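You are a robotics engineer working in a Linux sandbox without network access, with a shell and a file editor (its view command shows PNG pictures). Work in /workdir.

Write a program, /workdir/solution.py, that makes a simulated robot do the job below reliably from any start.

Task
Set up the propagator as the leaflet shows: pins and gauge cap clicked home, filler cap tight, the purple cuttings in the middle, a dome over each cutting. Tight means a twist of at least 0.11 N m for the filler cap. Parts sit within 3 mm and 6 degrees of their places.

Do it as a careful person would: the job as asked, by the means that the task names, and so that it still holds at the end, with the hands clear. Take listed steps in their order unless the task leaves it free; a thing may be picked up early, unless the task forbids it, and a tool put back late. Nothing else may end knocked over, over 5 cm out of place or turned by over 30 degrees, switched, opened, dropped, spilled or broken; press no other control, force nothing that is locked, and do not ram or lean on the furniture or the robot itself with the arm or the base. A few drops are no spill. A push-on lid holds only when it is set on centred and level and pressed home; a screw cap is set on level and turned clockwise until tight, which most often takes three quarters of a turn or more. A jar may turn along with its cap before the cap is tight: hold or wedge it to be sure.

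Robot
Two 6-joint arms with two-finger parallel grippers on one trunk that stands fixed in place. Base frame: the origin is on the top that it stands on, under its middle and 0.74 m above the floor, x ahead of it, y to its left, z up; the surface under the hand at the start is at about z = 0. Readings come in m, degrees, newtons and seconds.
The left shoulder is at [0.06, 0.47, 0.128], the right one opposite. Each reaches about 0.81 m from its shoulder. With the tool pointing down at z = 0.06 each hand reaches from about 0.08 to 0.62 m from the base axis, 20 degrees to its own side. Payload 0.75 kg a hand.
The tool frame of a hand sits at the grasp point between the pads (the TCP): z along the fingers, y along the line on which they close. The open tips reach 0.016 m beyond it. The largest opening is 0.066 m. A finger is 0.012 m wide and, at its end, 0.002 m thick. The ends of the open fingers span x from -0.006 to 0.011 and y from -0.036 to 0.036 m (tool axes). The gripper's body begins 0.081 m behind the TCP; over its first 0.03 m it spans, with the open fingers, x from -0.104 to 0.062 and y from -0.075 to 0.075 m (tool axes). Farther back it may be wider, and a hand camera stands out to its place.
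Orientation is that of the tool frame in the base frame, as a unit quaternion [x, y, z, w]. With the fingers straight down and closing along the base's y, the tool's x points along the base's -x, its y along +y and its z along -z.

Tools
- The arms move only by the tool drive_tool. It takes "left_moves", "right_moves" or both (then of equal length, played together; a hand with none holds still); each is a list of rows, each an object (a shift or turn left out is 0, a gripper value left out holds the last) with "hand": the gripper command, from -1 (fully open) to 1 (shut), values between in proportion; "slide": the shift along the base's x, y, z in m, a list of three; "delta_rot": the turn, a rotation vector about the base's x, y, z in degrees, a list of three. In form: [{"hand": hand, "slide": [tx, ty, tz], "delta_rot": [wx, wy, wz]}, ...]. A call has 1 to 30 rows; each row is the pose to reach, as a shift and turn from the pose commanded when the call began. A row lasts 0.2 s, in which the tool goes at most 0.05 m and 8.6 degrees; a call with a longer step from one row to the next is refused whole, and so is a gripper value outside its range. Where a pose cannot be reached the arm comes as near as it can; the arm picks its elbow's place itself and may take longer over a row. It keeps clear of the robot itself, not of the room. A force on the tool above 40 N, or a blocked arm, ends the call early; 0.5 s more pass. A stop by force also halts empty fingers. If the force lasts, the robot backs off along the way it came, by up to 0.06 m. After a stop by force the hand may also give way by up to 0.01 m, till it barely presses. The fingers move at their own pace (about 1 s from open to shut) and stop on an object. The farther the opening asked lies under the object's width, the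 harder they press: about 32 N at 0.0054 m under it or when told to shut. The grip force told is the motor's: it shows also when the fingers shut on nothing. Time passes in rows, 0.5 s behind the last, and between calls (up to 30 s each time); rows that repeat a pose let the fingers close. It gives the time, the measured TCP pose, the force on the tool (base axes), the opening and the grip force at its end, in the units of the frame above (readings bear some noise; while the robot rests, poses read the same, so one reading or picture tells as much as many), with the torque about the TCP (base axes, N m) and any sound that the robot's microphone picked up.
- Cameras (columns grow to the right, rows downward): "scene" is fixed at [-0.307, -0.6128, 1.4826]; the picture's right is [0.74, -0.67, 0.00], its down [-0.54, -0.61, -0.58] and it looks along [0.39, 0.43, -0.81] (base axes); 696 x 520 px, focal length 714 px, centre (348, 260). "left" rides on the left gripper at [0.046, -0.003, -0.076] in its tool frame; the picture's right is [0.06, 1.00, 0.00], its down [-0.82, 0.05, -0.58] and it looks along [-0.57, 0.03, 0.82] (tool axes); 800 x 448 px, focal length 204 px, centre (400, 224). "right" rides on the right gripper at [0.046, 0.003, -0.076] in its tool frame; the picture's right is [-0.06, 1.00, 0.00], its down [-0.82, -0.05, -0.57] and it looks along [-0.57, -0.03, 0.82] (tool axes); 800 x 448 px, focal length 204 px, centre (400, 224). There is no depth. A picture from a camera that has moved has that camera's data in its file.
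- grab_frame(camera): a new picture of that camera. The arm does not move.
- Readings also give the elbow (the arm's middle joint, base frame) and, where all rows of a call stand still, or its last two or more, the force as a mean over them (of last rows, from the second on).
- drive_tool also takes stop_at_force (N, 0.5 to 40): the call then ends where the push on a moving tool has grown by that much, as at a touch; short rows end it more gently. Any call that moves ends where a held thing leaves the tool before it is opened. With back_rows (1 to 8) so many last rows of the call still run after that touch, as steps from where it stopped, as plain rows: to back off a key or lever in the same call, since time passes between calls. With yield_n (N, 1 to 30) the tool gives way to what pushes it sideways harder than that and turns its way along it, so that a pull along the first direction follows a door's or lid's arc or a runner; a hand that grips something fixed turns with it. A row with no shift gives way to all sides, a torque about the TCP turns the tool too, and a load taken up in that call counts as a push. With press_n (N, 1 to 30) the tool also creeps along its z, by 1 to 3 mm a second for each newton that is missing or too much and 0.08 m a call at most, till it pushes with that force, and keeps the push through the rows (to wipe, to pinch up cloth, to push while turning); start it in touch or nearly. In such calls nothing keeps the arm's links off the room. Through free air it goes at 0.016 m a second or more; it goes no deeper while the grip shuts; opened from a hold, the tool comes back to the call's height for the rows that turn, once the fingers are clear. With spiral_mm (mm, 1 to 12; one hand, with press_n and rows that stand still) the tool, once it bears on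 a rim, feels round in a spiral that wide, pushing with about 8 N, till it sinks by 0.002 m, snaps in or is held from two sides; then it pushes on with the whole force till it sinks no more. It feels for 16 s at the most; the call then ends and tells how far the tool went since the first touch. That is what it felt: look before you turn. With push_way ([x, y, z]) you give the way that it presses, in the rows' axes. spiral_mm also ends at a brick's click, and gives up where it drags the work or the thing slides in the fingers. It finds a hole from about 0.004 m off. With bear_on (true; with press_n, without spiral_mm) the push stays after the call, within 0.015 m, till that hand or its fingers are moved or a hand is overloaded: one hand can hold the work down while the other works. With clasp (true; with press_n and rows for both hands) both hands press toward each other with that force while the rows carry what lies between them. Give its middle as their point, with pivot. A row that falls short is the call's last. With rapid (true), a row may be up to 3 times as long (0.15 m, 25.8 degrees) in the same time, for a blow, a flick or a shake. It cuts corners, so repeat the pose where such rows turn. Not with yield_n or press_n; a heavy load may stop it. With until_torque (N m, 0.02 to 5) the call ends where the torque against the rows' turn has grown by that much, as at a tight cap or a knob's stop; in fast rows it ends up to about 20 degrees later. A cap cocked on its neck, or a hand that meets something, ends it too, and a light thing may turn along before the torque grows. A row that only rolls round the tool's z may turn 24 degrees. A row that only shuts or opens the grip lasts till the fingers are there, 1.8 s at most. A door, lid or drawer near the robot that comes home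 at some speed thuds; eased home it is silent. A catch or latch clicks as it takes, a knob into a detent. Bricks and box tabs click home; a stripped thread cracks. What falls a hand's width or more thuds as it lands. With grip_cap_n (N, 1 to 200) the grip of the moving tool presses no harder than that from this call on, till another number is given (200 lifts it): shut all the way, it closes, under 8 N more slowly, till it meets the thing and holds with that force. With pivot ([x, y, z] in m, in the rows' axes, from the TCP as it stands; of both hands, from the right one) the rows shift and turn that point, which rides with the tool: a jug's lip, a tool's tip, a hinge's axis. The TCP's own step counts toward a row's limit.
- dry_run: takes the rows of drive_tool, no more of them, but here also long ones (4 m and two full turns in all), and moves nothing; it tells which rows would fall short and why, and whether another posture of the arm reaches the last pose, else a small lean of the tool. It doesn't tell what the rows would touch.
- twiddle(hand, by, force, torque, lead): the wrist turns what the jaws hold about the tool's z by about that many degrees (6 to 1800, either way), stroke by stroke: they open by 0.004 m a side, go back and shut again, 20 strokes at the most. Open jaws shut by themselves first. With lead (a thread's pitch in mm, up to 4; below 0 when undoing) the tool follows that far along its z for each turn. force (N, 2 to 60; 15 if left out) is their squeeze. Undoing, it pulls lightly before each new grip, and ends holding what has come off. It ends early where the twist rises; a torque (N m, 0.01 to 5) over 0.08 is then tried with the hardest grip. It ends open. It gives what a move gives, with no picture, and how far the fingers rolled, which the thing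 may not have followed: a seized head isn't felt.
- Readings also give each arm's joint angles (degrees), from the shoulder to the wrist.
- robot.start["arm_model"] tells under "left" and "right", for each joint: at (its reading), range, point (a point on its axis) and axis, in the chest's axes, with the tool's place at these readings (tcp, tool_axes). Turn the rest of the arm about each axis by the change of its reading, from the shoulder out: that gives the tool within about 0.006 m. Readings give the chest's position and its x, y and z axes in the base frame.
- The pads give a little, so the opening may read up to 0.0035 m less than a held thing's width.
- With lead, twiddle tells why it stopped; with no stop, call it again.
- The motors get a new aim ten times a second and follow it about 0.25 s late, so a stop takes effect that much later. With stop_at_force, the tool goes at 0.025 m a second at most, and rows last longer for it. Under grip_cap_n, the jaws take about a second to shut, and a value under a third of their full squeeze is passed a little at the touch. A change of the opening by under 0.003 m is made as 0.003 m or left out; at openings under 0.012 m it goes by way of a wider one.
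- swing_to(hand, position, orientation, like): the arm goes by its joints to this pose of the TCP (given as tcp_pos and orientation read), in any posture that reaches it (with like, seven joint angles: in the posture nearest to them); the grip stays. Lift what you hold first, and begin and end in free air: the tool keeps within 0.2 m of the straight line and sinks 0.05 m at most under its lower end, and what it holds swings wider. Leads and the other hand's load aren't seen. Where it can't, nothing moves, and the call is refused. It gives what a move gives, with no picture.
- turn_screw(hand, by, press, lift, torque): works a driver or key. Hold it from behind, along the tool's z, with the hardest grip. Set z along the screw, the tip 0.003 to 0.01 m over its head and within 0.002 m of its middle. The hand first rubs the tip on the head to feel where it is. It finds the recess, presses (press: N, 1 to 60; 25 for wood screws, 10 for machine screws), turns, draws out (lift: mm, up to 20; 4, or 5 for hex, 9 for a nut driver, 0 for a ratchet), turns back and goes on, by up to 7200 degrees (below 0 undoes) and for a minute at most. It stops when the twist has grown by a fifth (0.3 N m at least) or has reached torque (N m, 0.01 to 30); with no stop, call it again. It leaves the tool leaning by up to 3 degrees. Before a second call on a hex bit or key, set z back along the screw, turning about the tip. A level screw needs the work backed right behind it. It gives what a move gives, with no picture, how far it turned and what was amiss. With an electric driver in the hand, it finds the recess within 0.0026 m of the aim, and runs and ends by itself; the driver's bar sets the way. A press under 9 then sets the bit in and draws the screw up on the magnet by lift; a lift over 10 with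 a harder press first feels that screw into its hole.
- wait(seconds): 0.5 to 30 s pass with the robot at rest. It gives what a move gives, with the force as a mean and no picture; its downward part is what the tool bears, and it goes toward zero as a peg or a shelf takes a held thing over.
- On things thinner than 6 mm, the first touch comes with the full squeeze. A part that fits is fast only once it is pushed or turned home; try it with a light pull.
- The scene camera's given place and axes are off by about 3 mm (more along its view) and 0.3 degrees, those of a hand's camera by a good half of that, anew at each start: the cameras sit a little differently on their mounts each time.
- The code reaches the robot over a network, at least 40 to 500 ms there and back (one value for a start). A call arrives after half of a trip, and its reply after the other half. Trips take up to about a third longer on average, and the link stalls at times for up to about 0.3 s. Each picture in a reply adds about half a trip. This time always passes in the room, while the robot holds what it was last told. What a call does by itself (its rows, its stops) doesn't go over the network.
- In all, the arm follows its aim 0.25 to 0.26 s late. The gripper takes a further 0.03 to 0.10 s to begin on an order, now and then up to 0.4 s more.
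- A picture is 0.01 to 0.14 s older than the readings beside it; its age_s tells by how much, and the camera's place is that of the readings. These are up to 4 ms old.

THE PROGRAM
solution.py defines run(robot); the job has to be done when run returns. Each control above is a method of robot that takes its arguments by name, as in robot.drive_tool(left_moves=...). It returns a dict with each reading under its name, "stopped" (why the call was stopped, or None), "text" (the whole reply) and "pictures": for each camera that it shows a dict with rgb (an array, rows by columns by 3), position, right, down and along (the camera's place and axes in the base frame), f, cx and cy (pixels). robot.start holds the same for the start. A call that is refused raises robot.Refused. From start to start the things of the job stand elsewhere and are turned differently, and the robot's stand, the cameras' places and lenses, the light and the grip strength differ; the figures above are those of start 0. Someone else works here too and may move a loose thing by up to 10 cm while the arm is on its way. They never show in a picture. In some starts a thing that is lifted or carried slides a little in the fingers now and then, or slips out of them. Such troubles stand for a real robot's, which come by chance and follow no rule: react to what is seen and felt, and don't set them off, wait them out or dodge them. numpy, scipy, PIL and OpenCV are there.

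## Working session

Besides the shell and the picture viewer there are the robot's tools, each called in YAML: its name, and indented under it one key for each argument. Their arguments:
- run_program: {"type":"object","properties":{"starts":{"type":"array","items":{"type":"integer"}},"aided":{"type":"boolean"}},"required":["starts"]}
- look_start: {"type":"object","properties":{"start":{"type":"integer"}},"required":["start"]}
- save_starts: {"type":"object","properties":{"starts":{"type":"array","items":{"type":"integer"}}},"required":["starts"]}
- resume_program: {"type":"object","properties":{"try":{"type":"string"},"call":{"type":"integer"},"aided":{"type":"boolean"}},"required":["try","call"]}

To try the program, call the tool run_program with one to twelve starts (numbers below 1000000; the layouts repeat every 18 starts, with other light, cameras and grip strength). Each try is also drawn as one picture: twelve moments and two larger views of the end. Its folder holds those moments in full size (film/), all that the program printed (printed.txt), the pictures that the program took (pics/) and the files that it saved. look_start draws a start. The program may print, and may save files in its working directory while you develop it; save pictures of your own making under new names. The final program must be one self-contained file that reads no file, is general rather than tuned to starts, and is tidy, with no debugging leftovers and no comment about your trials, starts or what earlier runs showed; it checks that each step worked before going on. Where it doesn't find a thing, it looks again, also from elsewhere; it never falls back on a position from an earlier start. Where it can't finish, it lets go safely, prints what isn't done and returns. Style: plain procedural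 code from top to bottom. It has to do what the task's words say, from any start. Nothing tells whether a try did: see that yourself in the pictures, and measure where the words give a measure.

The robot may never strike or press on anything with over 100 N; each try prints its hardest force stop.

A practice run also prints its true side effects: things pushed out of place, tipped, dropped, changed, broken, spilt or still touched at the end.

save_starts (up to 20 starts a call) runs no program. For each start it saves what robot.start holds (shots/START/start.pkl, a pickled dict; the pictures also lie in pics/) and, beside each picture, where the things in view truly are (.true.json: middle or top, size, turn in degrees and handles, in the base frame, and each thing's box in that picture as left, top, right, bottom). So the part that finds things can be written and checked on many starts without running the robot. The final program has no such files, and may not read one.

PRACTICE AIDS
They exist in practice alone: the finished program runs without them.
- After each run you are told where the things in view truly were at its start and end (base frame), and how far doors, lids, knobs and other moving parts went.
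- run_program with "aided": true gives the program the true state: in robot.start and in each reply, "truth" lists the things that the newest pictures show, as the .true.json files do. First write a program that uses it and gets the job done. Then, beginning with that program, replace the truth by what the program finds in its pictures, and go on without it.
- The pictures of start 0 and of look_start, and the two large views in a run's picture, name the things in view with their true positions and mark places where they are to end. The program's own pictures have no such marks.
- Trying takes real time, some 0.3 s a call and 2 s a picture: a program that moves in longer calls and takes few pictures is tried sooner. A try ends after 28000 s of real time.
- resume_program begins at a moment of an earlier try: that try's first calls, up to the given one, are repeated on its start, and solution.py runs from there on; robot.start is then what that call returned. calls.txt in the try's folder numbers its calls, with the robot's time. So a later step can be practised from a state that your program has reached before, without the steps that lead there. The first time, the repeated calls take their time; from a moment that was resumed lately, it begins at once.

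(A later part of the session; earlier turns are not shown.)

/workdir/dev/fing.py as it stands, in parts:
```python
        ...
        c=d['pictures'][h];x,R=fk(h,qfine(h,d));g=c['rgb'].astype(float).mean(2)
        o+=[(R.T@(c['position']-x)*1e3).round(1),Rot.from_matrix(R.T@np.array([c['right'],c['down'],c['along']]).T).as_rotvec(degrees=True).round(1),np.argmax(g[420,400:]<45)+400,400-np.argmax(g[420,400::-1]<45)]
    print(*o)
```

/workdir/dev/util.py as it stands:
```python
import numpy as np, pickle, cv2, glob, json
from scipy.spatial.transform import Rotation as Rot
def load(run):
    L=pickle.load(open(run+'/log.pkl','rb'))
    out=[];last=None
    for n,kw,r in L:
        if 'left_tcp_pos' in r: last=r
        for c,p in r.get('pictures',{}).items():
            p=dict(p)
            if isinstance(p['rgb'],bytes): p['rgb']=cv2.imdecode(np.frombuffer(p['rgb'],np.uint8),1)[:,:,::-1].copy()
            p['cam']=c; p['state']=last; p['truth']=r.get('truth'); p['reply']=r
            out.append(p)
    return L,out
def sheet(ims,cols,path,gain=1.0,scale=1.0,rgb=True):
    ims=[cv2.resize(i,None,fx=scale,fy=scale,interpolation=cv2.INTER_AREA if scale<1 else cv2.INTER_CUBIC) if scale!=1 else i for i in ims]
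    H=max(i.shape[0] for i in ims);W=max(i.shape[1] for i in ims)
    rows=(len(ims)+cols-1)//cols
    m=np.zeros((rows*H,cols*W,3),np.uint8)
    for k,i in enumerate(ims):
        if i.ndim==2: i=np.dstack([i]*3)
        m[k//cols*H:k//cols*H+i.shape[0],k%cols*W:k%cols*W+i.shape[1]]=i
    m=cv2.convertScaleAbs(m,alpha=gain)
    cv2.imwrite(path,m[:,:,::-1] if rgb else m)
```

View /workdir/v/a.png

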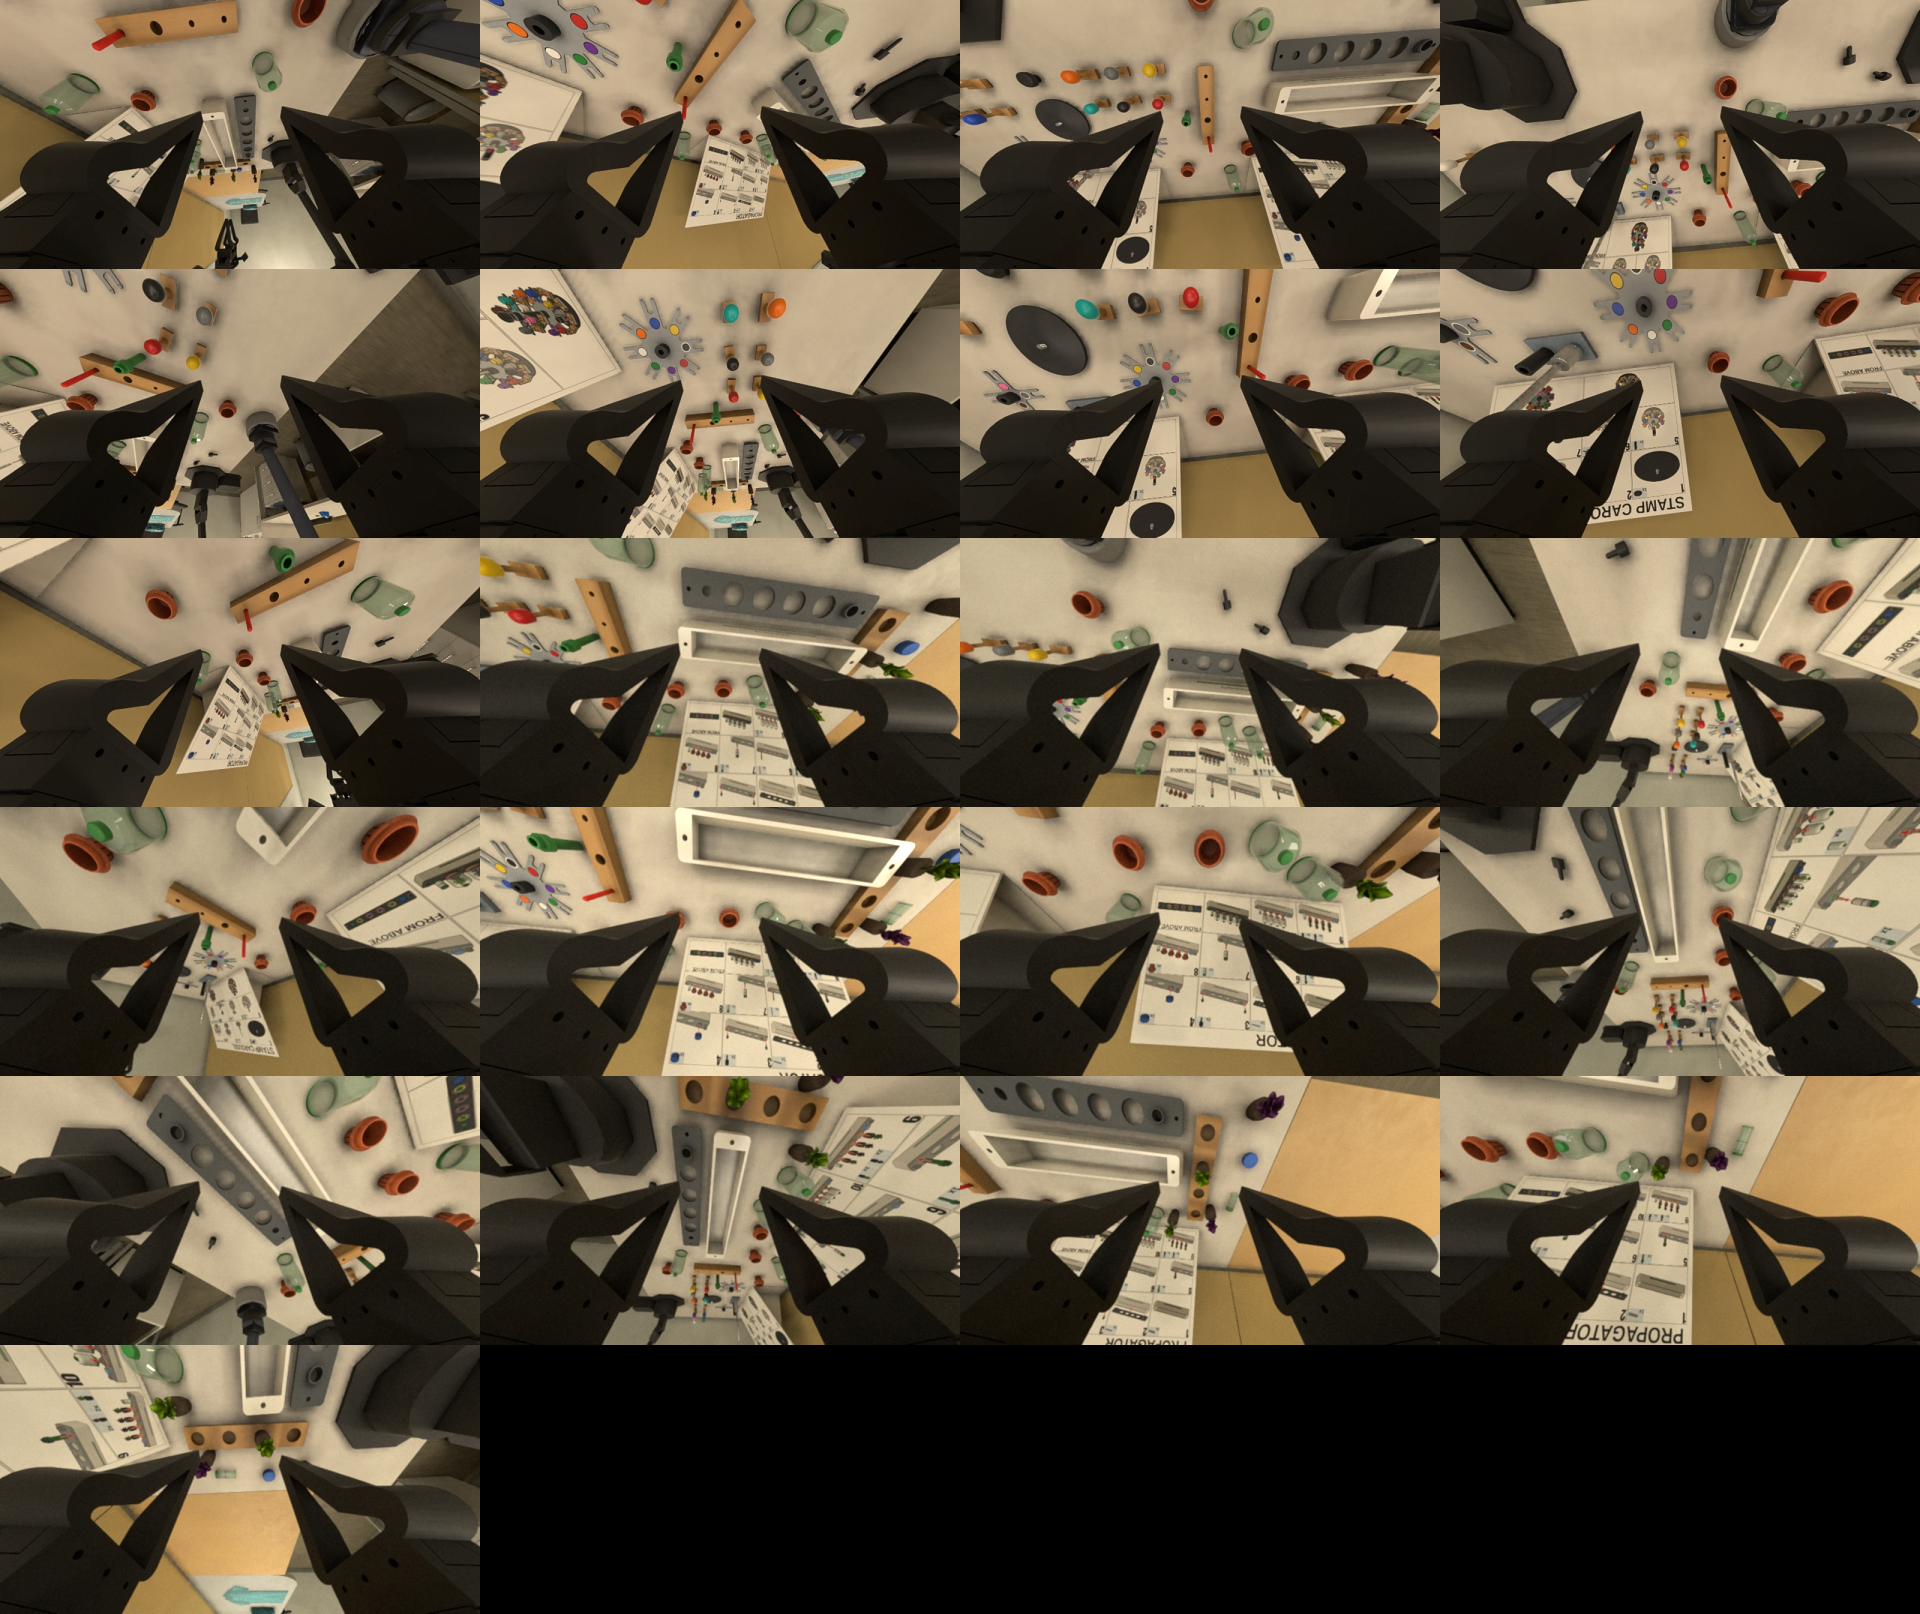

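```bash
mkdir -p /workdir/src; cd /workdir/src; cat > a_model.py <<'EOF'
"""Set up the propagator as its leaflet shows.

The hand cameras do all the seeing. One Kalman filter holds the arms' errors and the places of the
parts, and every picture refines it by matching the parts' edges. Each part is fetched with a grasp
that is clear of its neighbours, measured again in the fingers, put in its place and checked there.
"""
import cv2
import numpy as np
from scipy import ndimage
from scipy.spatial.transform import Rotation

MM = 0.001
DEG = np.pi / 180
HANDS = ('left', 'right')
UP = np.array([0.0, 0.0, 1.0])
inverse = np.linalg.inv
norm = np.linalg.norm


# ---------------------------------------------------------------- poses

def turn(vector):
    return cv2.Rodrigues(np.array(vector, float))[0]


def turn_vector(matrix):
    return Rotation.from_matrix(matrix).as_rotvec()


def pose(place=(0, 0, 0), axes=np.eye(3)):
    frame = np.eye(4)
    frame[:3, :3], frame[:3, 3] = axes, place
    return frame


def apply(frame, points):
    return np.asarray(points) @ frame[:3, :3].T + frame[:3, 3]


def shifted(frame, offset):
    return pose(frame[:3, 3] + offset, frame[:3, :3])


def nudged(frame, twist):
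    return pose(frame[:3, 3] + twist[:3], turn(twist[3:]) @ frame[:3, :3])


def twist_to(start, end):
    return np.r_[end[:3, 3] - start[:3, 3], turn_vector(end[:3, :3] @ start[:3, :3].T)]


def unit(vectors):
    return vectors / (norm(vectors, axis=-1, keepdims=True) + 1e-12)


def tool_axes(yaw, lean=0.0):
    """Fingers down, the camera looking towards yaw, the fingertips leaning that way (degrees)."""
    return turn(UP * yaw * DEG) @ turn([0, (180 - lean) * DEG, 0])


# ---------------------------------------------------------------- the arms

SHOULDER = {'left': np.array([0.06, 0.47, 0.128]), 'right': np.array([0.06, -0.47, 0.128])}
JOINT_SIGN = {'left': np.array([-1, 1, 1, -1, 1, -1]), 'right': np.ones(6)}
ELBOW_OFFSET, LINK, HAND_LENGTH = 0.05955, 0.3, 0.1997
JOINT_AXES = np.array([[0, 0, 1], [0, 1, 0], [0, 1, 0], [0, 0, 1], [0, 1, 0], [0, 0, 1]], float)
JOINT_STEPS = np.array([[0, 0, 0], [0, 0, 0], [ELBOW_OFFSET, 0, LINK], [0, 0, 0.2], [0, 0, 0.1], [0, 0, 0.1]])
JOINT_RANGE = np.array([[-170, -99, 10, -170, -100, -170], [170, 66, 172, 170, 121, 170]]) * DEG
LINK_MASS = np.array([0, 0.79, 0.32, 0.41, 0.115, 0.65])
LINK_CENTRE = np.array([[0, 0, 0], [0.02, 0, 0.19], [0, 0, 0.105], [0, 0, 0.05], [0, 0, 0.05], [-0.0146, 0, 0.005]])
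MAX_OPENING = 0.066


def chain(hand, joints):
    """The tool's pose, the joints' points and axes, and the torques that gravity puts on them."""
    place, axes, rows = SHOULDER[hand], np.eye(3), []
    for step, axis, angle, centre in zip(JOINT_STEPS, JOINT_AXES, joints, LINK_CENTRE):
        place = place + axes @ step
        axes = axes @ turn(axis * angle)
        rows.append((place, axes @ axis, place + axes @ centre))
    points, lines, centres = np.array(rows).transpose(1, 0, 2)
    mass = np.cumsum(LINK_MASS[::-1])[::-1]
    arm = np.cumsum((centres * LINK_MASS[:, None])[::-1], 0)[::-1] - points * mass[:, None]
    load = 9.81 * (lines[:, 1] * arm[:, 0] - lines[:, 0] * arm[:, 1])
    return pose(place + axes[:, 2] * (HAND_LENGTH - 0.1), axes), points, lines, load


def jacobian(points, lines, at):
    return np.vstack([np.cross(lines, at - points).T, lines.T])


def joints_for(hand, tool):
    """Joint angles (elbow up) that reach a tool pose, or None."""
    wrist = tool[:3, 3] - HAND_LENGTH * tool[:3, 2] - SHOULDER[hand]
    span, upper = norm(wrist), np.hypot(ELBOW_OFFSET, LINK)
    if not 0.05 < span < upper + LINK - 0.002:
        return None
    base = np.arctan2(wrist[1], wrist[0])
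    slope = np.arctan2(norm(wrist[:2]), wrist[2])
    shoulder = slope - np.arccos((upper ** 2 + span ** 2 - LINK ** 2) / (2 * upper * span))
    shoulder -= np.arctan2(ELBOW_OFFSET, LINK)
    forearm = slope + np.arccos((LINK ** 2 + span ** 2 - upper ** 2) / (2 * LINK * span))
    rest = (turn(UP * base) @ turn([0, forearm, 0])).T @ tool[:3, :3]
    return np.array([base, shoulder, forearm - shoulder, np.arctan2(rest[1, 2], rest[0, 2]),
                     np.arccos(np.clip(rest[2, 2], -1, 1)), np.arctan2(rest[2, 1], -rest[2, 0])])


def read_joints(hand, reply):
    """The joint angles of a reply, sharpened by its finer reading of the tool's pose."""
    joints = np.array(reply[hand + '_joint angles'])[[0, 1, 3, 4, 5, 6]] * JOINT_SIGN[hand] * DEG
    tool, points, lines, _ = chain(hand, joints)
    read = pose(reply[hand + '_tcp_pos'], Rotation.from_quat(reply[hand + '_orientation']).as_matrix())
    weight = np.array([10, 10, 10, 1, 1, 1.0])
    rows = np.vstack([jacobian(points, lines, tool[:3, 3]) * weight[:, None], 1.25 * np.eye(6)])
    return joints + np.linalg.lstsq(rows, np.r_[twist_to(tool, read) * weight, np.zeros(6)], rcond=None)[0]


# ---------------------------------------------------------------- the parts (mm, z along their axis)

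def rod(colour, z0, z1, radius, top_radius=None, x=0):
    return colour, [0, x, z0, z1, radius, radius if top_radius is None else top_radius]


def box(colour, z0, z1, half_x, half_y, x=0):
    return colour, [1, x, z0, z1, half_x, half_y]


POT_X, NECK_X, TUBE_X, PIN_X = (-87, -29, 29, 87), -133, 133, (-166, 166)
SOLIDS = {
    'trough': [box('side', 0, 59.7, 178, 31), box('white', 59.7, 60, 178, 31), box('hole', 4, 61, 154, 26)]
    + [rod('hole', 40, 61, 3.8, x=x) for x in PIN_X],
    'deck': [box('grey', 8, 15, 178, 29), rod('grey', 15, 26.5, 13, x=NECK_X), rod('hole', 7, 27, 10, x=NECK_X),
             rod('hole', 7, 16, 8.25, x=TUBE_X)]
    + [rod('hole', 7, 16, 19, x=x) for x in POT_X] + [rod('hole', 7, 16, 3.8, x=x) for x in PIN_X],
    'pin': [rod('black', 0, 2, 2, 3.5), rod('black', 2, 22, 3.5), rod('black', 22, 38, 8.3)],
    'filler cap': [rod('blue', 0, 16.5, 15.5)],
    'tube': [rod('green', 0, 50, 7.5), rod('green', 50, 64, 11.3), rod('green', 64, 72, 7.5), rod('hole', -1, 73, 5)],
    'float': [rod('red', 0, 2, 3, 4.4), rod('red', 2, 85, 4.4), rod('red', 85, 87, 4.4, 3)],
    'gauge cap': [rod('green', 50, 54, 11)],
    'pot': [rod('orange', 0, 24, 14.5, 18), rod('orange', 24, 28, 24.5), rod('orange', 28, 40, 20),
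            rod('hole', 24, 41, 17.8), rod('hole', 3, 24, 12.5, 16)],
    'cutting': [rod('brown', 0, 8, 11, 13.5), rod('brown', 8, 50, 13.5), rod('leaf', 54, 99, 13)],
    'dome': [rod('green', 0, 4, 24), rod('hole', -1, 5, 22), rod('green', 82, 92, 6.5)],
}
CLEAR_SOLIDS = {'gauge cap': [rod('clear', 0, 50, 11)], 'dome': [rod('clear', 4, 70, 23), rod('clear', 70, 82, 23, 8)]}
RINGS = {'gauge cap': [(2, 11), (28, 11), (46, 11)]}

# One finger in the tool's axes, y counted outwards from its pad: convex pieces, and straight edges.
FINGER_PIECES = [
    np.array([[8, 0, 15.6], [-0.6, 0, 14], [8, 2, 15.6], [19.8, 5, -40], [-27.2, 7.7, -51.3], [-21.3, 7.9, -59.3],
              [-18.6, 7.8, -66.7], [21.1, 19.7, -39]]) * MM,
    np.array([[21.1, 19.7, -39], [19.8, 5, -40], [26.6, 22.7, -46.1], [28.3, 23.1, -54.4], [24.7, 23.7, -59.5],
              [20.9, 23.9, -60.9], [21, 7, -60]]) * MM,
    np.array([[20.9, 23.9, -60.9], [21.9, 22.7, -71.8], [22, 23, -80], [-18.6, 7.8, -66.7], [-15, 8, -80]]) * MM]
FINGER_EDGES = np.array([[[-0.6, 0, 14], [-27.2, 7.7, -51.3]], [[8, 2, 15.6], [21.1, 19.7, -39]]]) * MM


def shape(solids):
    sizes = np.array([solid[1] for solid in solids], float)
    return {'colour': np.array([solid[0] for solid in solids]), 'box': sizes[:, 0] > 0, 'size': sizes[:, 1:] * MM}


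SHAPE = {kind: shape(solids) for kind, solids in SOLIDS.items()}
CLEAR_SHAPE = {kind: shape(solids) for kind, solids in CLEAR_SOLIDS.items()}
HEIGHT = {kind: body['size'][body['colour'] != 'hole', 2].max() for kind, body in SHAPE.items()}
RADIUS = {kind: body['size'][:, 3:].max() for kind, body in SHAPE.items()}


def cast(body, eye, rays):
    """Where unit rays from the eye first meet a body: the distance and the colour there."""
    x, z0, z1, a, b = body['size'].T
    dx, dy, dz = np.where(abs(rays) < 1e-9, 1e-9, rays).T[:, :, None]
    ox, oy, oz = eye[0] - x, eye[1], eye[2]
    slabs = [np.sort([(low - o) / d, (high - o) / d], 0)
             for low, high, o, d in ((z0, z1, oz, dz), (-a, a, ox, dx), (-b, b, oy, dy))]
    taper = (b - a) / (z1 - z0)
    radius = a + taper * (oz - z0)
    square = dx ** 2 + dy ** 2 - (taper * dz) ** 2
    half = ox * dx + oy * dy - radius * taper * dz
    gap = half ** 2 - square * (ox ** 2 + oy ** 2 - radius ** 2)
    root = np.sqrt(np.maximum(gap, 0))
    first, second = (-half - root) / square, (-half + root) / square
    first = np.where((square < 0) & (taper * dz < 0), -np.inf, first)
    second = np.where((square < 0) & (taper * dz > 0), np.inf, second)
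    enter = np.maximum(slabs[0][0], np.where(body['box'], np.maximum(slabs[1][0], slabs[2][0]), first))
    leave = np.minimum(slabs[0][1], np.where(body['box'], np.minimum(slabs[1][1], slabs[2][1]), second))
    hole = body['colour'] == 'hole'
    depth = np.where(hole, leave, enter) + 1e-6
    within = (enter[:, None] < depth[:, :, None]) & (depth[:, :, None] < leave[:, None])
    depth = np.where((enter < leave) & (depth > 0) & within[:, :, ~hole].any(2) & ~within[:, :, hole].any(2), depth, 9.0)
    rows, nearest = np.arange(len(rays)), depth.argmin(1)
    depth = depth[rows, nearest]
    return depth, np.where(depth < 9, body['colour'][within[rows, nearest].argmax(1)], '')


def contains(body, points):
    x, z0, z1, a, b = body['size'].T
    px, py, pz = points[..., 0:1] - x, points[..., 1:2], points[..., 2:3]
    round_ = np.hypot(px, py) <= a + (b - a) * (pz - z0) / (z1 - z0)
    within = (pz >= z0) & (pz <= z1) & np.where(body['box'], (abs(px) <= a) & (abs(py) <= b), round_)
    hole = body['colour'] == 'hole'
    return within[..., ~hole].any(-1) & ~within[..., hole].any(-1)


def segment(start, end, step):
    """Points and tangents along a straight line."""
    start, end = np.array(start), np.array(end)
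    count = int(norm(end - start) / step + 0.5)
    along = (np.arange(count)[:, None] + 0.5) / max(count, 1)
    return np.hstack([start + along * (end - start), np.tile(unit(end - start), (count, 1))])


def circle(x, z, radius, step):
    angle = np.linspace(0, 2 * np.pi, max(8, int(2 * np.pi * radius / step)), endpoint=False)
    cos, sin = np.cos(angle), np.sin(angle)
    return np.column_stack([x + radius * cos, radius * sin, z + 0 * cos, -sin, cos, 0 * cos])


def contours(body, eye, step):
    """Points and tangents on every line of a body that may show as an edge from the eye."""
    lines = []
    for colour, is_box, (x, z0, z1, a, b) in zip(body['colour'], body['box'], body['size']):
        if colour == 'leaf':
            continue
        if colour == 'hole':
            z0, z1 = (z0 + MM, z1 - MM) if a == b or is_box else (z0, z1)
        if is_box:
            cut = 0 if colour == 'hole' else 9 * MM
            for z in (z0, z1) if z1 - z0 > MM else (z1,):
                for side in (-1, 1):
                    lines.append(segment([x - a + cut, side * b, z], [x + a - cut, side * b, z], 3 * step))
                    lines.append(segment([x + side * a, cut - b, z], [x + side * a, b - cut, z], step))
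            continue
        lines += [circle(x, z0, a, step), circle(x, z1, b, step)]
        ratio = (a + (b - a) * (eye[2] - z0) / (z1 - z0)) / np.hypot(eye[0] - x, eye[1])
        if colour != 'hole' and abs(ratio) < 1:
            for angle in np.arctan2(eye[1], eye[0] - x) + np.array([-1, 1]) * np.arccos(ratio):
                out = np.array([np.cos(angle), np.sin(angle), 0])
                lines.append(segment(a * out + [x, 0, z0], b * out + [x, 0, z1], step))
    return np.vstack(lines)
EOF
cat > b_see.py <<'EOF'


# ---------------------------------------------------------------- what is believed about arms and parts

world = {}
ARM_SIGMA = np.r_[np.array([1, 1, 1, 1.5, 2, 2]) * DEG, np.array([0, 0.1, 0.15, 0.3, 0.4, 0]) * DEG,
                  [1.5 * MM] * 3, [0.2 * DEG] * 3, [0.3 * MM] * 3, [0.08 * DEG] * 3]
OFFSET, FLEX, MOUNT, SLOP = (np.arange(6) + 6 * k for k in range(4))


def add_unknowns(sigma):
    old = len(world['mean'])
    world['mean'] = np.r_[world['mean'], np.zeros(len(sigma))]
    world['cov'] = np.pad(world['cov'], (0, len(sigma))) + np.diag(np.r_[np.zeros(old), np.square(sigma)])
    return np.arange(old, old + len(sigma))


def loosen(slots, sigma, keep=1.0):
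    """Add doubt to some unknowns, keeping only a share of what was known about them."""
    world['mean'][slots] *= keep
    world['cov'][slots] *= keep
    world['cov'][:, slots] *= keep
    world['cov'][slots, slots] += np.square(sigma)


def doubt(across, up, tilt, yaw):
    return np.array([across * MM, across * MM, up * MM, tilt * DEG, tilt * DEG, yaw * DEG])


def arm_values(hand, which):
    return world['mean'][world['slots'][hand][which]]


def joint_error(hand, joints):
    return arm_values(hand, OFFSET) + arm_values(hand, FLEX) * chain(hand, joints)[3]


def true_tool(hand, joints):
    return nudged(chain(hand, joints + joint_error(hand, joints))[0], arm_values(hand, SLOP))


def tool_pose(hand):
    return true_tool(hand, read_joints(hand, world['reply']))


def camera_pose(view):
    return true_tool(view['hand'], view['joints']) @ nudged(view['mount'], arm_values(view['hand'], MOUNT))


def new_part(kind, frame, sigma):
    return {'kind': kind, 'frame': frame, 'hand': None, 'slots': add_unknowns(sigma), 'done': False}


def set_part(part, frame, sigma, hand=None):
    """Start the part's estimate afresh: in the base frame or, when held, in that hand's frame."""
    part.update(frame=frame, hand=hand)
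    loosen(part['slots'], sigma, keep=0.0)


def own_pose(part):
    return nudged(part['frame'], world['mean'][part['slots']])


def part_pose(part):
    return tool_pose(part['hand']) @ own_pose(part) if part['hand'] else own_pose(part)


def middle(part):
    return apply(part_pose(part), UP * HEIGHT[part['kind']] / 2)


def coupling(view, origin, part=None, held=False):
    """How the unknowns shift and turn a thing at the origin against the camera."""
    hand, joints = view['hand'], view['joints']
    slots, matrix = world['slots'][hand], np.zeros((6, len(world['mean'])))
    tool, points, lines, load = chain(hand, joints + joint_error(hand, joints))
    axes = np.kron(np.eye(2), tool[:3, :3])

    def about(point):
        return np.hstack([np.eye(6)[:, :3], jacobian(point, np.eye(3), origin)])

    matrix[:, slots[MOUNT]] = -about(camera_pose(view)[:3, 3]) @ axes
    if not held:
        matrix[:, slots[OFFSET]] = -jacobian(points, lines, origin)
        matrix[:, slots[FLEX]] = matrix[:, slots[OFFSET]] * load
        matrix[:, slots[SLOP]] = -about(tool[:3, 3])
    if part:
        matrix[:, part['slots']] = axes if held else np.eye(6)
    return matrix


# ---------------------------------------------------------------- pictures

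def project(view, camera, points):
    """Pixels and depths of points."""
    local = (points - camera[:3, 3]) @ camera[:3, :3]
    depth = local[..., 2]
    return local[..., :2] / np.maximum(depth, 1e-3)[..., None] * view['f'] + view['centre'], depth


def sample(image, pixels, outside=0.0):
    grid = pixels.reshape(-1, pixels.shape[-2], 2).astype(np.float32)
    values = cv2.remap(image, grid, None, cv2.INTER_LINEAR, borderValue=(outside,) * 3)
    return values.reshape(pixels.shape[:-1] + image.shape[2:])


def on_finger(points, side, opening):
    return (points + [0, opening / 2, 0]) * [1, side, 1]


def make_view(hand, picture, reply):
    """A picture with its arm's readings, the fingers masked out and the table's colour taken as white."""
    joints = read_joints(hand, reply)
    left, _, right = np.linalg.svd(np.array([picture['right'], picture['down'], picture['along']]).T)
    view = {'hand': hand, 'joints': joints, 'opening': reply[hand + '_width'], 'rgb': picture['rgb'],
            'f': picture['f'], 'centre': np.array([picture['cx'], picture['cy']]) - 0.5,
            'mount': inverse(chain(hand, joints)[0]) @ pose(picture['position'], left @ right)}
    camera = nudged(view['mount'], arm_values(hand, MOUNT))
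    free = np.ones(picture['rgb'].shape[:2], np.uint8)
    for side in (-1, 1):
        for piece in FINGER_PIECES:
            corners = project(view, camera, on_finger(piece, side, view['opening']))[0]
            cv2.fillConvexPoly(free, cv2.convexHull(np.round(corners).astype(np.int32)), 0)
    view['free'] = cv2.erode(free, np.ones((7, 7)), borderValue=0)
    spots = np.dstack(np.meshgrid(np.arange(0.0, 0.56, 0.008), np.arange(-0.4, 0.56, 0.008), [0.0]))
    pixels = project(view, camera_pose(view), spots)[0]
    colours = sample(view['rgb'], pixels)[sample(view['free'], pixels) > 0].astype(float)
    if len(colours) < 50:
        colours = view['rgb'][view['free'] > 0].astype(float)
    level = colours.min(1)
    view['white'] = np.median(colours[level >= 0.75 * np.percentile(level, 92)], 0).astype(np.float32)
    return view


def ramp(value, zero, one):
    return np.clip((value - zero) / (one - zero), 0, 1)


def likeness(view, colour):
    """An image that is near 1 where the picture has this colour; the newest view's images are kept."""
    cache = world['cache']
    if cache.get('view') is not view:
        cache.clear()
        balanced = cv2.GaussianBlur(view['rgb'].astype(np.float32), (0, 0), 0.7) / view['white']
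        cache.update(view=view, balanced=balanced, logs=np.log(balanced + 0.04))
    if colour not in cache:
        logs = cache['logs']
        red, blue, light = logs[..., 0] - logs[..., 1], logs[..., 2] - logs[..., 1], logs.mean(2)
        cache[colour] = view['free'] * {
            'white': lambda: light / 0.15,
            'grey': lambda: ramp(light, -0.3, -0.55) * ramp(light, -1.7, -1.3) * ramp(red, 0.1, 0.0) * ramp(blue, -0.05, 0.05),
            'black': lambda: ramp(light, -0.6, -1.0) * ramp(abs(red), 0.3, 0.15) * ramp(abs(blue), 0.4, 0.25),
            'blue': lambda: ramp(blue, 0.2, 0.45) * ramp(red, -0.1, -0.3),
            'green': lambda: ramp(red, -0.2, -0.5) * ramp(blue, 0.05, -0.1) * ramp(blue - red, -0.4, -0.15),
            'clear': lambda: ramp(red, -0.03, -0.12) * ramp(blue, 0.05, -0.02),
            'red': lambda: ramp(red, 0.5, 1.1) * ramp(blue, -0.25, -0.05),
            'orange': lambda: ramp(red, 0.4, 0.7) * ramp(blue, 0.3, 0.1),
            'brown': lambda: ramp(light, -0.7, -1.1) * ramp(red, -0.02, 0.08) * ramp(red, 0.5, 0.35) * ramp(abs(blue), 0.4, 0.25),
            'purple': lambda: ramp(red, 0.2, 0.45) * ramp(blue, 0.2, 0.45),
            'leaf': lambda: ramp(red, -0.05, -0.2) * ramp(blue, -0.2, -0.5),
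            'table': lambda: ramp(light, -0.6, -0.35) * ramp(abs(red), 0.16, 0.08) * ramp(abs(blue), 0.22, 0.12),
        }[colour]().astype(np.float32)
    return cache[colour]


# ---------------------------------------------------------------- matching edges

def pose_in_view(part, view):
    return true_tool(view['hand'], view['joints']) @ own_pose(part) if part['hand'] else own_pose(part)


def visible_lines(body, opaque, eye, pixel):
    """A body's edges as seen from the eye: points, directions out of the part, and the colour inside."""
    lines = contours(body, eye, 3 * pixel)
    points, reach = lines[:, :3], norm(lines[:, :3] - eye, axis=1)
    across = unit(np.cross(points - eye, lines[:, 3:]))
    offsets = np.array([-1.8 * pixel, -0.05 * MM, 0.05 * MM, 1.8 * pixel])
    rays = unit(points + offsets[:, None, None] * across - eye).reshape(-1, 3)
    depth, colour = (values.reshape(4, -1) for values in cast(body, eye, rays))
    ahead = depth[1:3] - reach
    seen = (ahead.min(0) > -3 * MM) & (ahead.max(0) > -0.3 * MM) & (abs(ahead).min(0) < 3 * MM)
    seen &= (abs(ahead.sum(0)) > 0.04 * MM) & (colour[0] == colour[1]) & (colour[2] == colour[3])
    if body is not opaque:
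        seen &= (colour[1] != colour[2]) & (cast(opaque, eye, unit(points - eye))[0] > reach)
    flip = (abs(ahead[1]) < abs(ahead[0])) & (colour[1] != 'white') | (colour[2] == 'white')
    inside = np.where(colour[1] == colour[2], '', np.where(flip, colour[2], colour[1]))
    seen &= ~np.isin(inside, ('side', 'leaf'))
    return points[seen], np.where(flip[:, None], -across, across)[seen], lines[seen, 3:], inside[seen]


def part_edges(part, view):
    """The part's edges that this view should show, in the base frame."""
    kind, frame, camera = part['kind'], pose_in_view(part, view), camera_pose(view)
    eye = apply(inverse(frame), camera[:3, 3])
    pixel = norm(eye - UP * HEIGHT[kind] / 2) / view['f']
    found = [visible_lines(body, SHAPE[kind], eye, pixel) for body in (SHAPE[kind], CLEAR_SHAPE.get(kind)) if body]
    for z, radius in RINGS.get(kind, ()):
        line = circle(0, z * MM, radius * MM, 3 * pixel)
        rays = unit(line[:, :3] - eye)
        line = line[((rays * line[:, :3])[:, :2].sum(1) < 0) & (cast(SHAPE[kind], eye, rays)[0] == 9)]
        found.append((line[:, :3], unit(np.cross(line[:, :3] - eye, line[:, 3:])), line[:, 3:], ['ring'] * len(line)))
    points, across, tangents, inside = (np.concatenate(column) for column in zip(*found))
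    points, seen = apply(frame, points), np.ones(len(points), bool)
    reach, rays = norm(points - camera[:3, 3], axis=1), unit(points - camera[:3, 3])
    for other in world['parts']:
        if other is not part and other['hand'] in (None, view['hand']) and len(points):
            back = inverse(pose_in_view(other, view))
            eye, local = apply(back, camera[:3, 3]), rays @ back[:3, :3].T
            near = norm(np.cross(local, eye), axis=1) < np.hypot(HEIGHT[other['kind']], RADIUS[other['kind']])
            if near.any():
                seen[near] &= cast(SHAPE[other['kind']], eye, local[near])[0] > reach[near] - 1.5 * MM
    return in_picture(view, frame[:3, 3], points[seen], across[seen] @ frame[:3, :3].T,
                      tangents[seen] @ frame[:3, :3].T, inside[seen])


def finger_edges(view):
    tool = true_tool(view['hand'], view['joints'])
    lines = np.vstack([segment(*apply(tool, on_finger(edge, side, view['opening'])), 1.5 * MM)
                       for edge in FINGER_EDGES for side in (-1, 1)])
    across = unit(np.cross(lines[:, :3] - camera_pose(view)[:3, 3], lines[:, 3:]))
    return in_picture(dict(view, free=np.ones_like(view['free'])), tool[:3, 3], lines[:, :3], across, lines[:, 3:],
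                      np.full(len(lines), ''))


def in_picture(view, origin, points, across, tangents, inside):
    """Edges as pixels and normals, with how they move for a shift and turn about the origin."""
    camera = camera_pose(view)
    pixels, depth = project(view, camera, points)
    keep = depth > 0.01
    if keep.any():
        keep &= sample(view['free'], pixels) > 0
    pixels, depth, points = pixels[keep], depth[keep], points[keep]
    slope = view['f'] * camera[:3, :2].T - (pixels - view['centre'])[:, :, None] * camera[:3, 2]
    slope /= depth[:, None, None]
    normals = unit(np.einsum('nij,nj->ni', slope, tangents[keep]))[:, ::-1] * [1, -1]
    normals *= np.sign(np.einsum('ni,nij,nj->n', normals, slope, across[keep]))[:, None]
    motion = np.concatenate([slope, np.cross((points - origin)[:, None], slope)], 2)
    return {'pixels': pixels, 'normals': normals, 'motion': motion, 'inside': inside[keep], 'points': points}


def contrast(view, edges, pixels, blur=0.0):
    """For outline points at these pixels: how much more the inside has the part's colour than the outside."""
    values = np.zeros(pixels.shape[:-1])
    for colour in set(edges['inside']) - {'', 'ring'}:
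        which = edges['inside'] == colour
        image = cv2.GaussianBlur(likeness(view, colour), (0, 0), blur) if blur > 0.7 else likeness(view, colour)
        out, at = edges['normals'][which] * max(1.5, blur), pixels[..., which, :]
        values[..., which] = np.clip(sample(image, at - out) - sample(image, at + out), -1, 1)
    return values


def rough_match(view, edges, spread):
    """The shift and turn, within about the given covariance, that lays the outline on the part's colour."""
    random, best, weight = np.random.default_rng(0), np.zeros(6), inverse(spread + 1e-12 * np.eye(6))
    edges = {key: values[::len(values) // 150 + 1] for key, values in edges.items()}
    spread = 2 * spread
    for _ in range(7):
        wander = np.sqrt(np.einsum('nij,jk,nik->n', edges['motion'], spread, edges['motion']).mean())
        if wander < 0.8:
            break
        tries = best + random.normal(size=(500, 6)) @ np.linalg.cholesky(spread + 1e-14 * np.eye(6)).T
        pixels = edges['pixels'] + np.einsum('nij,kj->kni', edges['motion'], tries)
        score = contrast(view, edges, pixels, min(wander / 4, 6)).mean(1)
        score *= np.exp(-0.01 * np.einsum('ki,ij,kj->k', tries, weight, tries))
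        elite = tries[np.argsort(-score)[:25]]
        best, spread = elite[:10].mean(0), np.cov(elite.T) + 0.05 * spread
    return best


def edge_offsets(view, edges, reach):
    """How far along its normal each edge point finds an edge in the picture, and how clear that is."""
    steps = np.arange(-reach - 1, reach + 1.01, 0.5)
    pixels = edges['pixels'] + steps[:, None, None] * edges['normals']
    likeness(view, 'table')
    image = world['cache']['balanced']
    half = 0.7 * edges['normals']
    strength = norm(sample(image, pixels + half) - sample(image, pixels - half), axis=2)
    ring = edges['inside'] == 'ring'
    if ring.any():
        green = [sample(image, pixels + k * half) @ [-0.8, 0.6, -0.3] for k in (-2.5, 0, 2.5)]
        strength[:, ring] = np.maximum(2 * (green[1] - np.maximum(green[0], green[2])), 0)[:, ring]
    fits = np.where(np.isin(edges['inside'], ('', 'ring')), 1, ramp(contrast(view, edges, pixels), 0.0, 0.3))
    before, peak, after = strength[:-2], strength[1:-1], strength[2:]
    clear = ((peak >= before) & (peak > after)) * ramp(peak, 0.025, 0.08) * fits[1:-1]
    index = (clear * np.sqrt(peak) * np.exp(-(steps[1:-1, None] / reach) ** 2)).argmax(0), np.arange(peak.shape[1])
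    bend = np.minimum(before[index] - 2 * peak[index] + after[index], -1e-6)
    return steps[1:-1][index[0]] + 0.25 * np.clip((before[index] - after[index]) / bend, -1, 1), clear[index]


def match(view, part=None, reaches=(3, 2, 1.5, 1.5), least=0.0):
    """Fit a part (or else the fingers) to the view. Returns the share of its outline that was found,
    or None if too little of it is in view; the belief is changed only if that share reaches least."""
    prior, cov = world['mean'].copy(), world['cov']

    def linearise():
        frame = pose_in_view(part, view) if part else true_tool(view['hand'], view['joints'])
        edges = part_edges(part, view) if part else finger_edges(view)
        return edges, coupling(view, frame[:3, 3], part, held=not part or bool(part['hand']))

    edges, link = linearise()
    if len(edges['pixels']) < 12:
        return None
    spread = link @ cov @ link.T
    if part:
        world['mean'] = prior + cov @ link.T @ np.linalg.solve(spread, rough_match(view, edges, spread))
    for reach in reaches:
        edges, link = linearise()
        if len(edges['pixels']) < 12:
            world['mean'] = prior
            return None
        offsets, clear = edge_offsets(view, edges, reach)
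        rows = np.einsum('ni,nij->nj', edges['normals'], edges['motion'])
        spread, so_far, step = link @ cov @ link.T, link @ (world['mean'] - prior), np.zeros(6)
        for scale in (reach, reach / 2, reach / 3):
            weights = clear / (1 + ((offsets - rows @ step) / scale) ** 2) ** 2
            weights *= 1 / 0.3 ** 2 / (1 + weights.sum() / 30)
            info = rows.T @ (rows * weights[:, None])
            gain = inverse(info @ spread + np.eye(6))
            pull = gain @ (rows.T @ (weights * offsets) + info @ so_far)
            step = spread @ pull - so_far
        world['mean'] = prior + cov @ link.T @ pull
    outline = ~np.isin(edges['inside'], ('', 'clear')) if part else clear >= 0
    share = (clear * (abs(offsets - rows @ step) < 1))[outline].sum() / max(outline.sum(), 8)
    if share < least:
        world['mean'] = prior
    else:
        cov = cov - cov @ link.T @ gain @ info @ link @ cov
        world['cov'] = (cov + cov.T) / 2
    return share


def begin_view(view):
    """The arm's unmodelled error fades with the way it has gone since its last picture."""
    hand = view['hand']
    keep = np.exp(-norm(view['joints'] - world['seen from'].get(hand, 9)) / 0.3)
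    loosen(world['slots'][hand][SLOP], ARM_SIGMA[SLOP] * np.sqrt(1 - keep ** 2), keep)
    world['seen from'][hand] = view['joints']


def reset_world():
    world.clear()
    world.update(mean=np.zeros(0), cov=np.zeros((0, 0)), parts=[], cache={})
    world['seen from'] = {}
    world['slots'] = {hand: add_unknowns(ARM_SIGMA) for hand in HANDS}
EOF
cd ../dev; cat > E.py <<'EOF'
import sys,os,time
from util import load,sheet,pickle,glob,json
for f in sorted(glob.glob('/workdir/src/[a-z]_*.py')): exec(compile(open(f).read(),f,'exec'))
np.set_printoptions(suppress=True,linewidth=200,precision=2)
def bright(im,v): return (255*np.clip(im/v['white']*.8,0,1)**.8).astype(np.uint8)
def overlay(view,edges,size=400,offs=None,box=None):
    u=edges['pixels']
    if len(u)==0: return np.zeros((size,size,3),np.uint8)
    c=(u.min(0)+u.max(0))/2;r=(u.max(0)-u.min(0)).max()/2+8
    if box is not None: c,r=box
    S=size/2/r;M=np.array([[S,0,size/2-S*c[0]],[0,S,size/2-S*c[1]]])
    im=bright(cv2.warpAffine(view['rgb'],M,(size,size),flags=cv2.INTER_CUBIC),view)
    for k,(p,n,i) in enumerate(zip(u,edges['normals'],edges['inside'])):
        q=p*S+M[:,2];col=(255,255,0) if i=='' else (0,255,255) if i in('ring','clear') else (255,0,255)
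        cv2.circle(im,tuple(np.round(q*16).astype(int)),20,col,-1,cv2.LINE_AA,4)
    return im
KIND={'propagator trough':'trough','propagator deck':'deck','wick pot':'pot','green cutting':'cutting','purple cutting':'cutting','plant dome':'dome','gauge tube':'tube','gauge float':'float'}
def truth_frame(t): return pose([*t['centre'][:2],t['foot_top_z'][0]],turn(UP*t['yaw']*DEG))
def lying(c,yaw,kind): 
    R=turn(UP*yaw*DEG)@turn([0,np.pi/2,0]);return pose(np.array([c[0],c[1],RADIUS[kind]])-R[:,2]*HEIGHT[kind]/2,R)
def views_of(run):
    L,P=load('/workdir/runs/'+run);return L,[make_view(p['cam'],p,p['state']) if p['cam']!='scene' else None for p in P]
EOF
cat > t1.py <<'EOF'
from E import *
reset_world()
L,V=views_of('007_start0')
ims=[]
for i in (3,5,8,33,35,38):
    v=V[i];im=bright(v['rgb'],v);im[v['free']==0]=im[v['free']==0]//2+np.array([60,0,0],np.uint8)
    for p in finger_edges(v)['pixels']: cv2.circle(im,tuple(np.round(p).astype(int)),1,(0,255,0),-1)
    ims.append(im)
sheet(ims,2,'../v/a.png')
EOF
python t1.py
```

```text
(no output)
```

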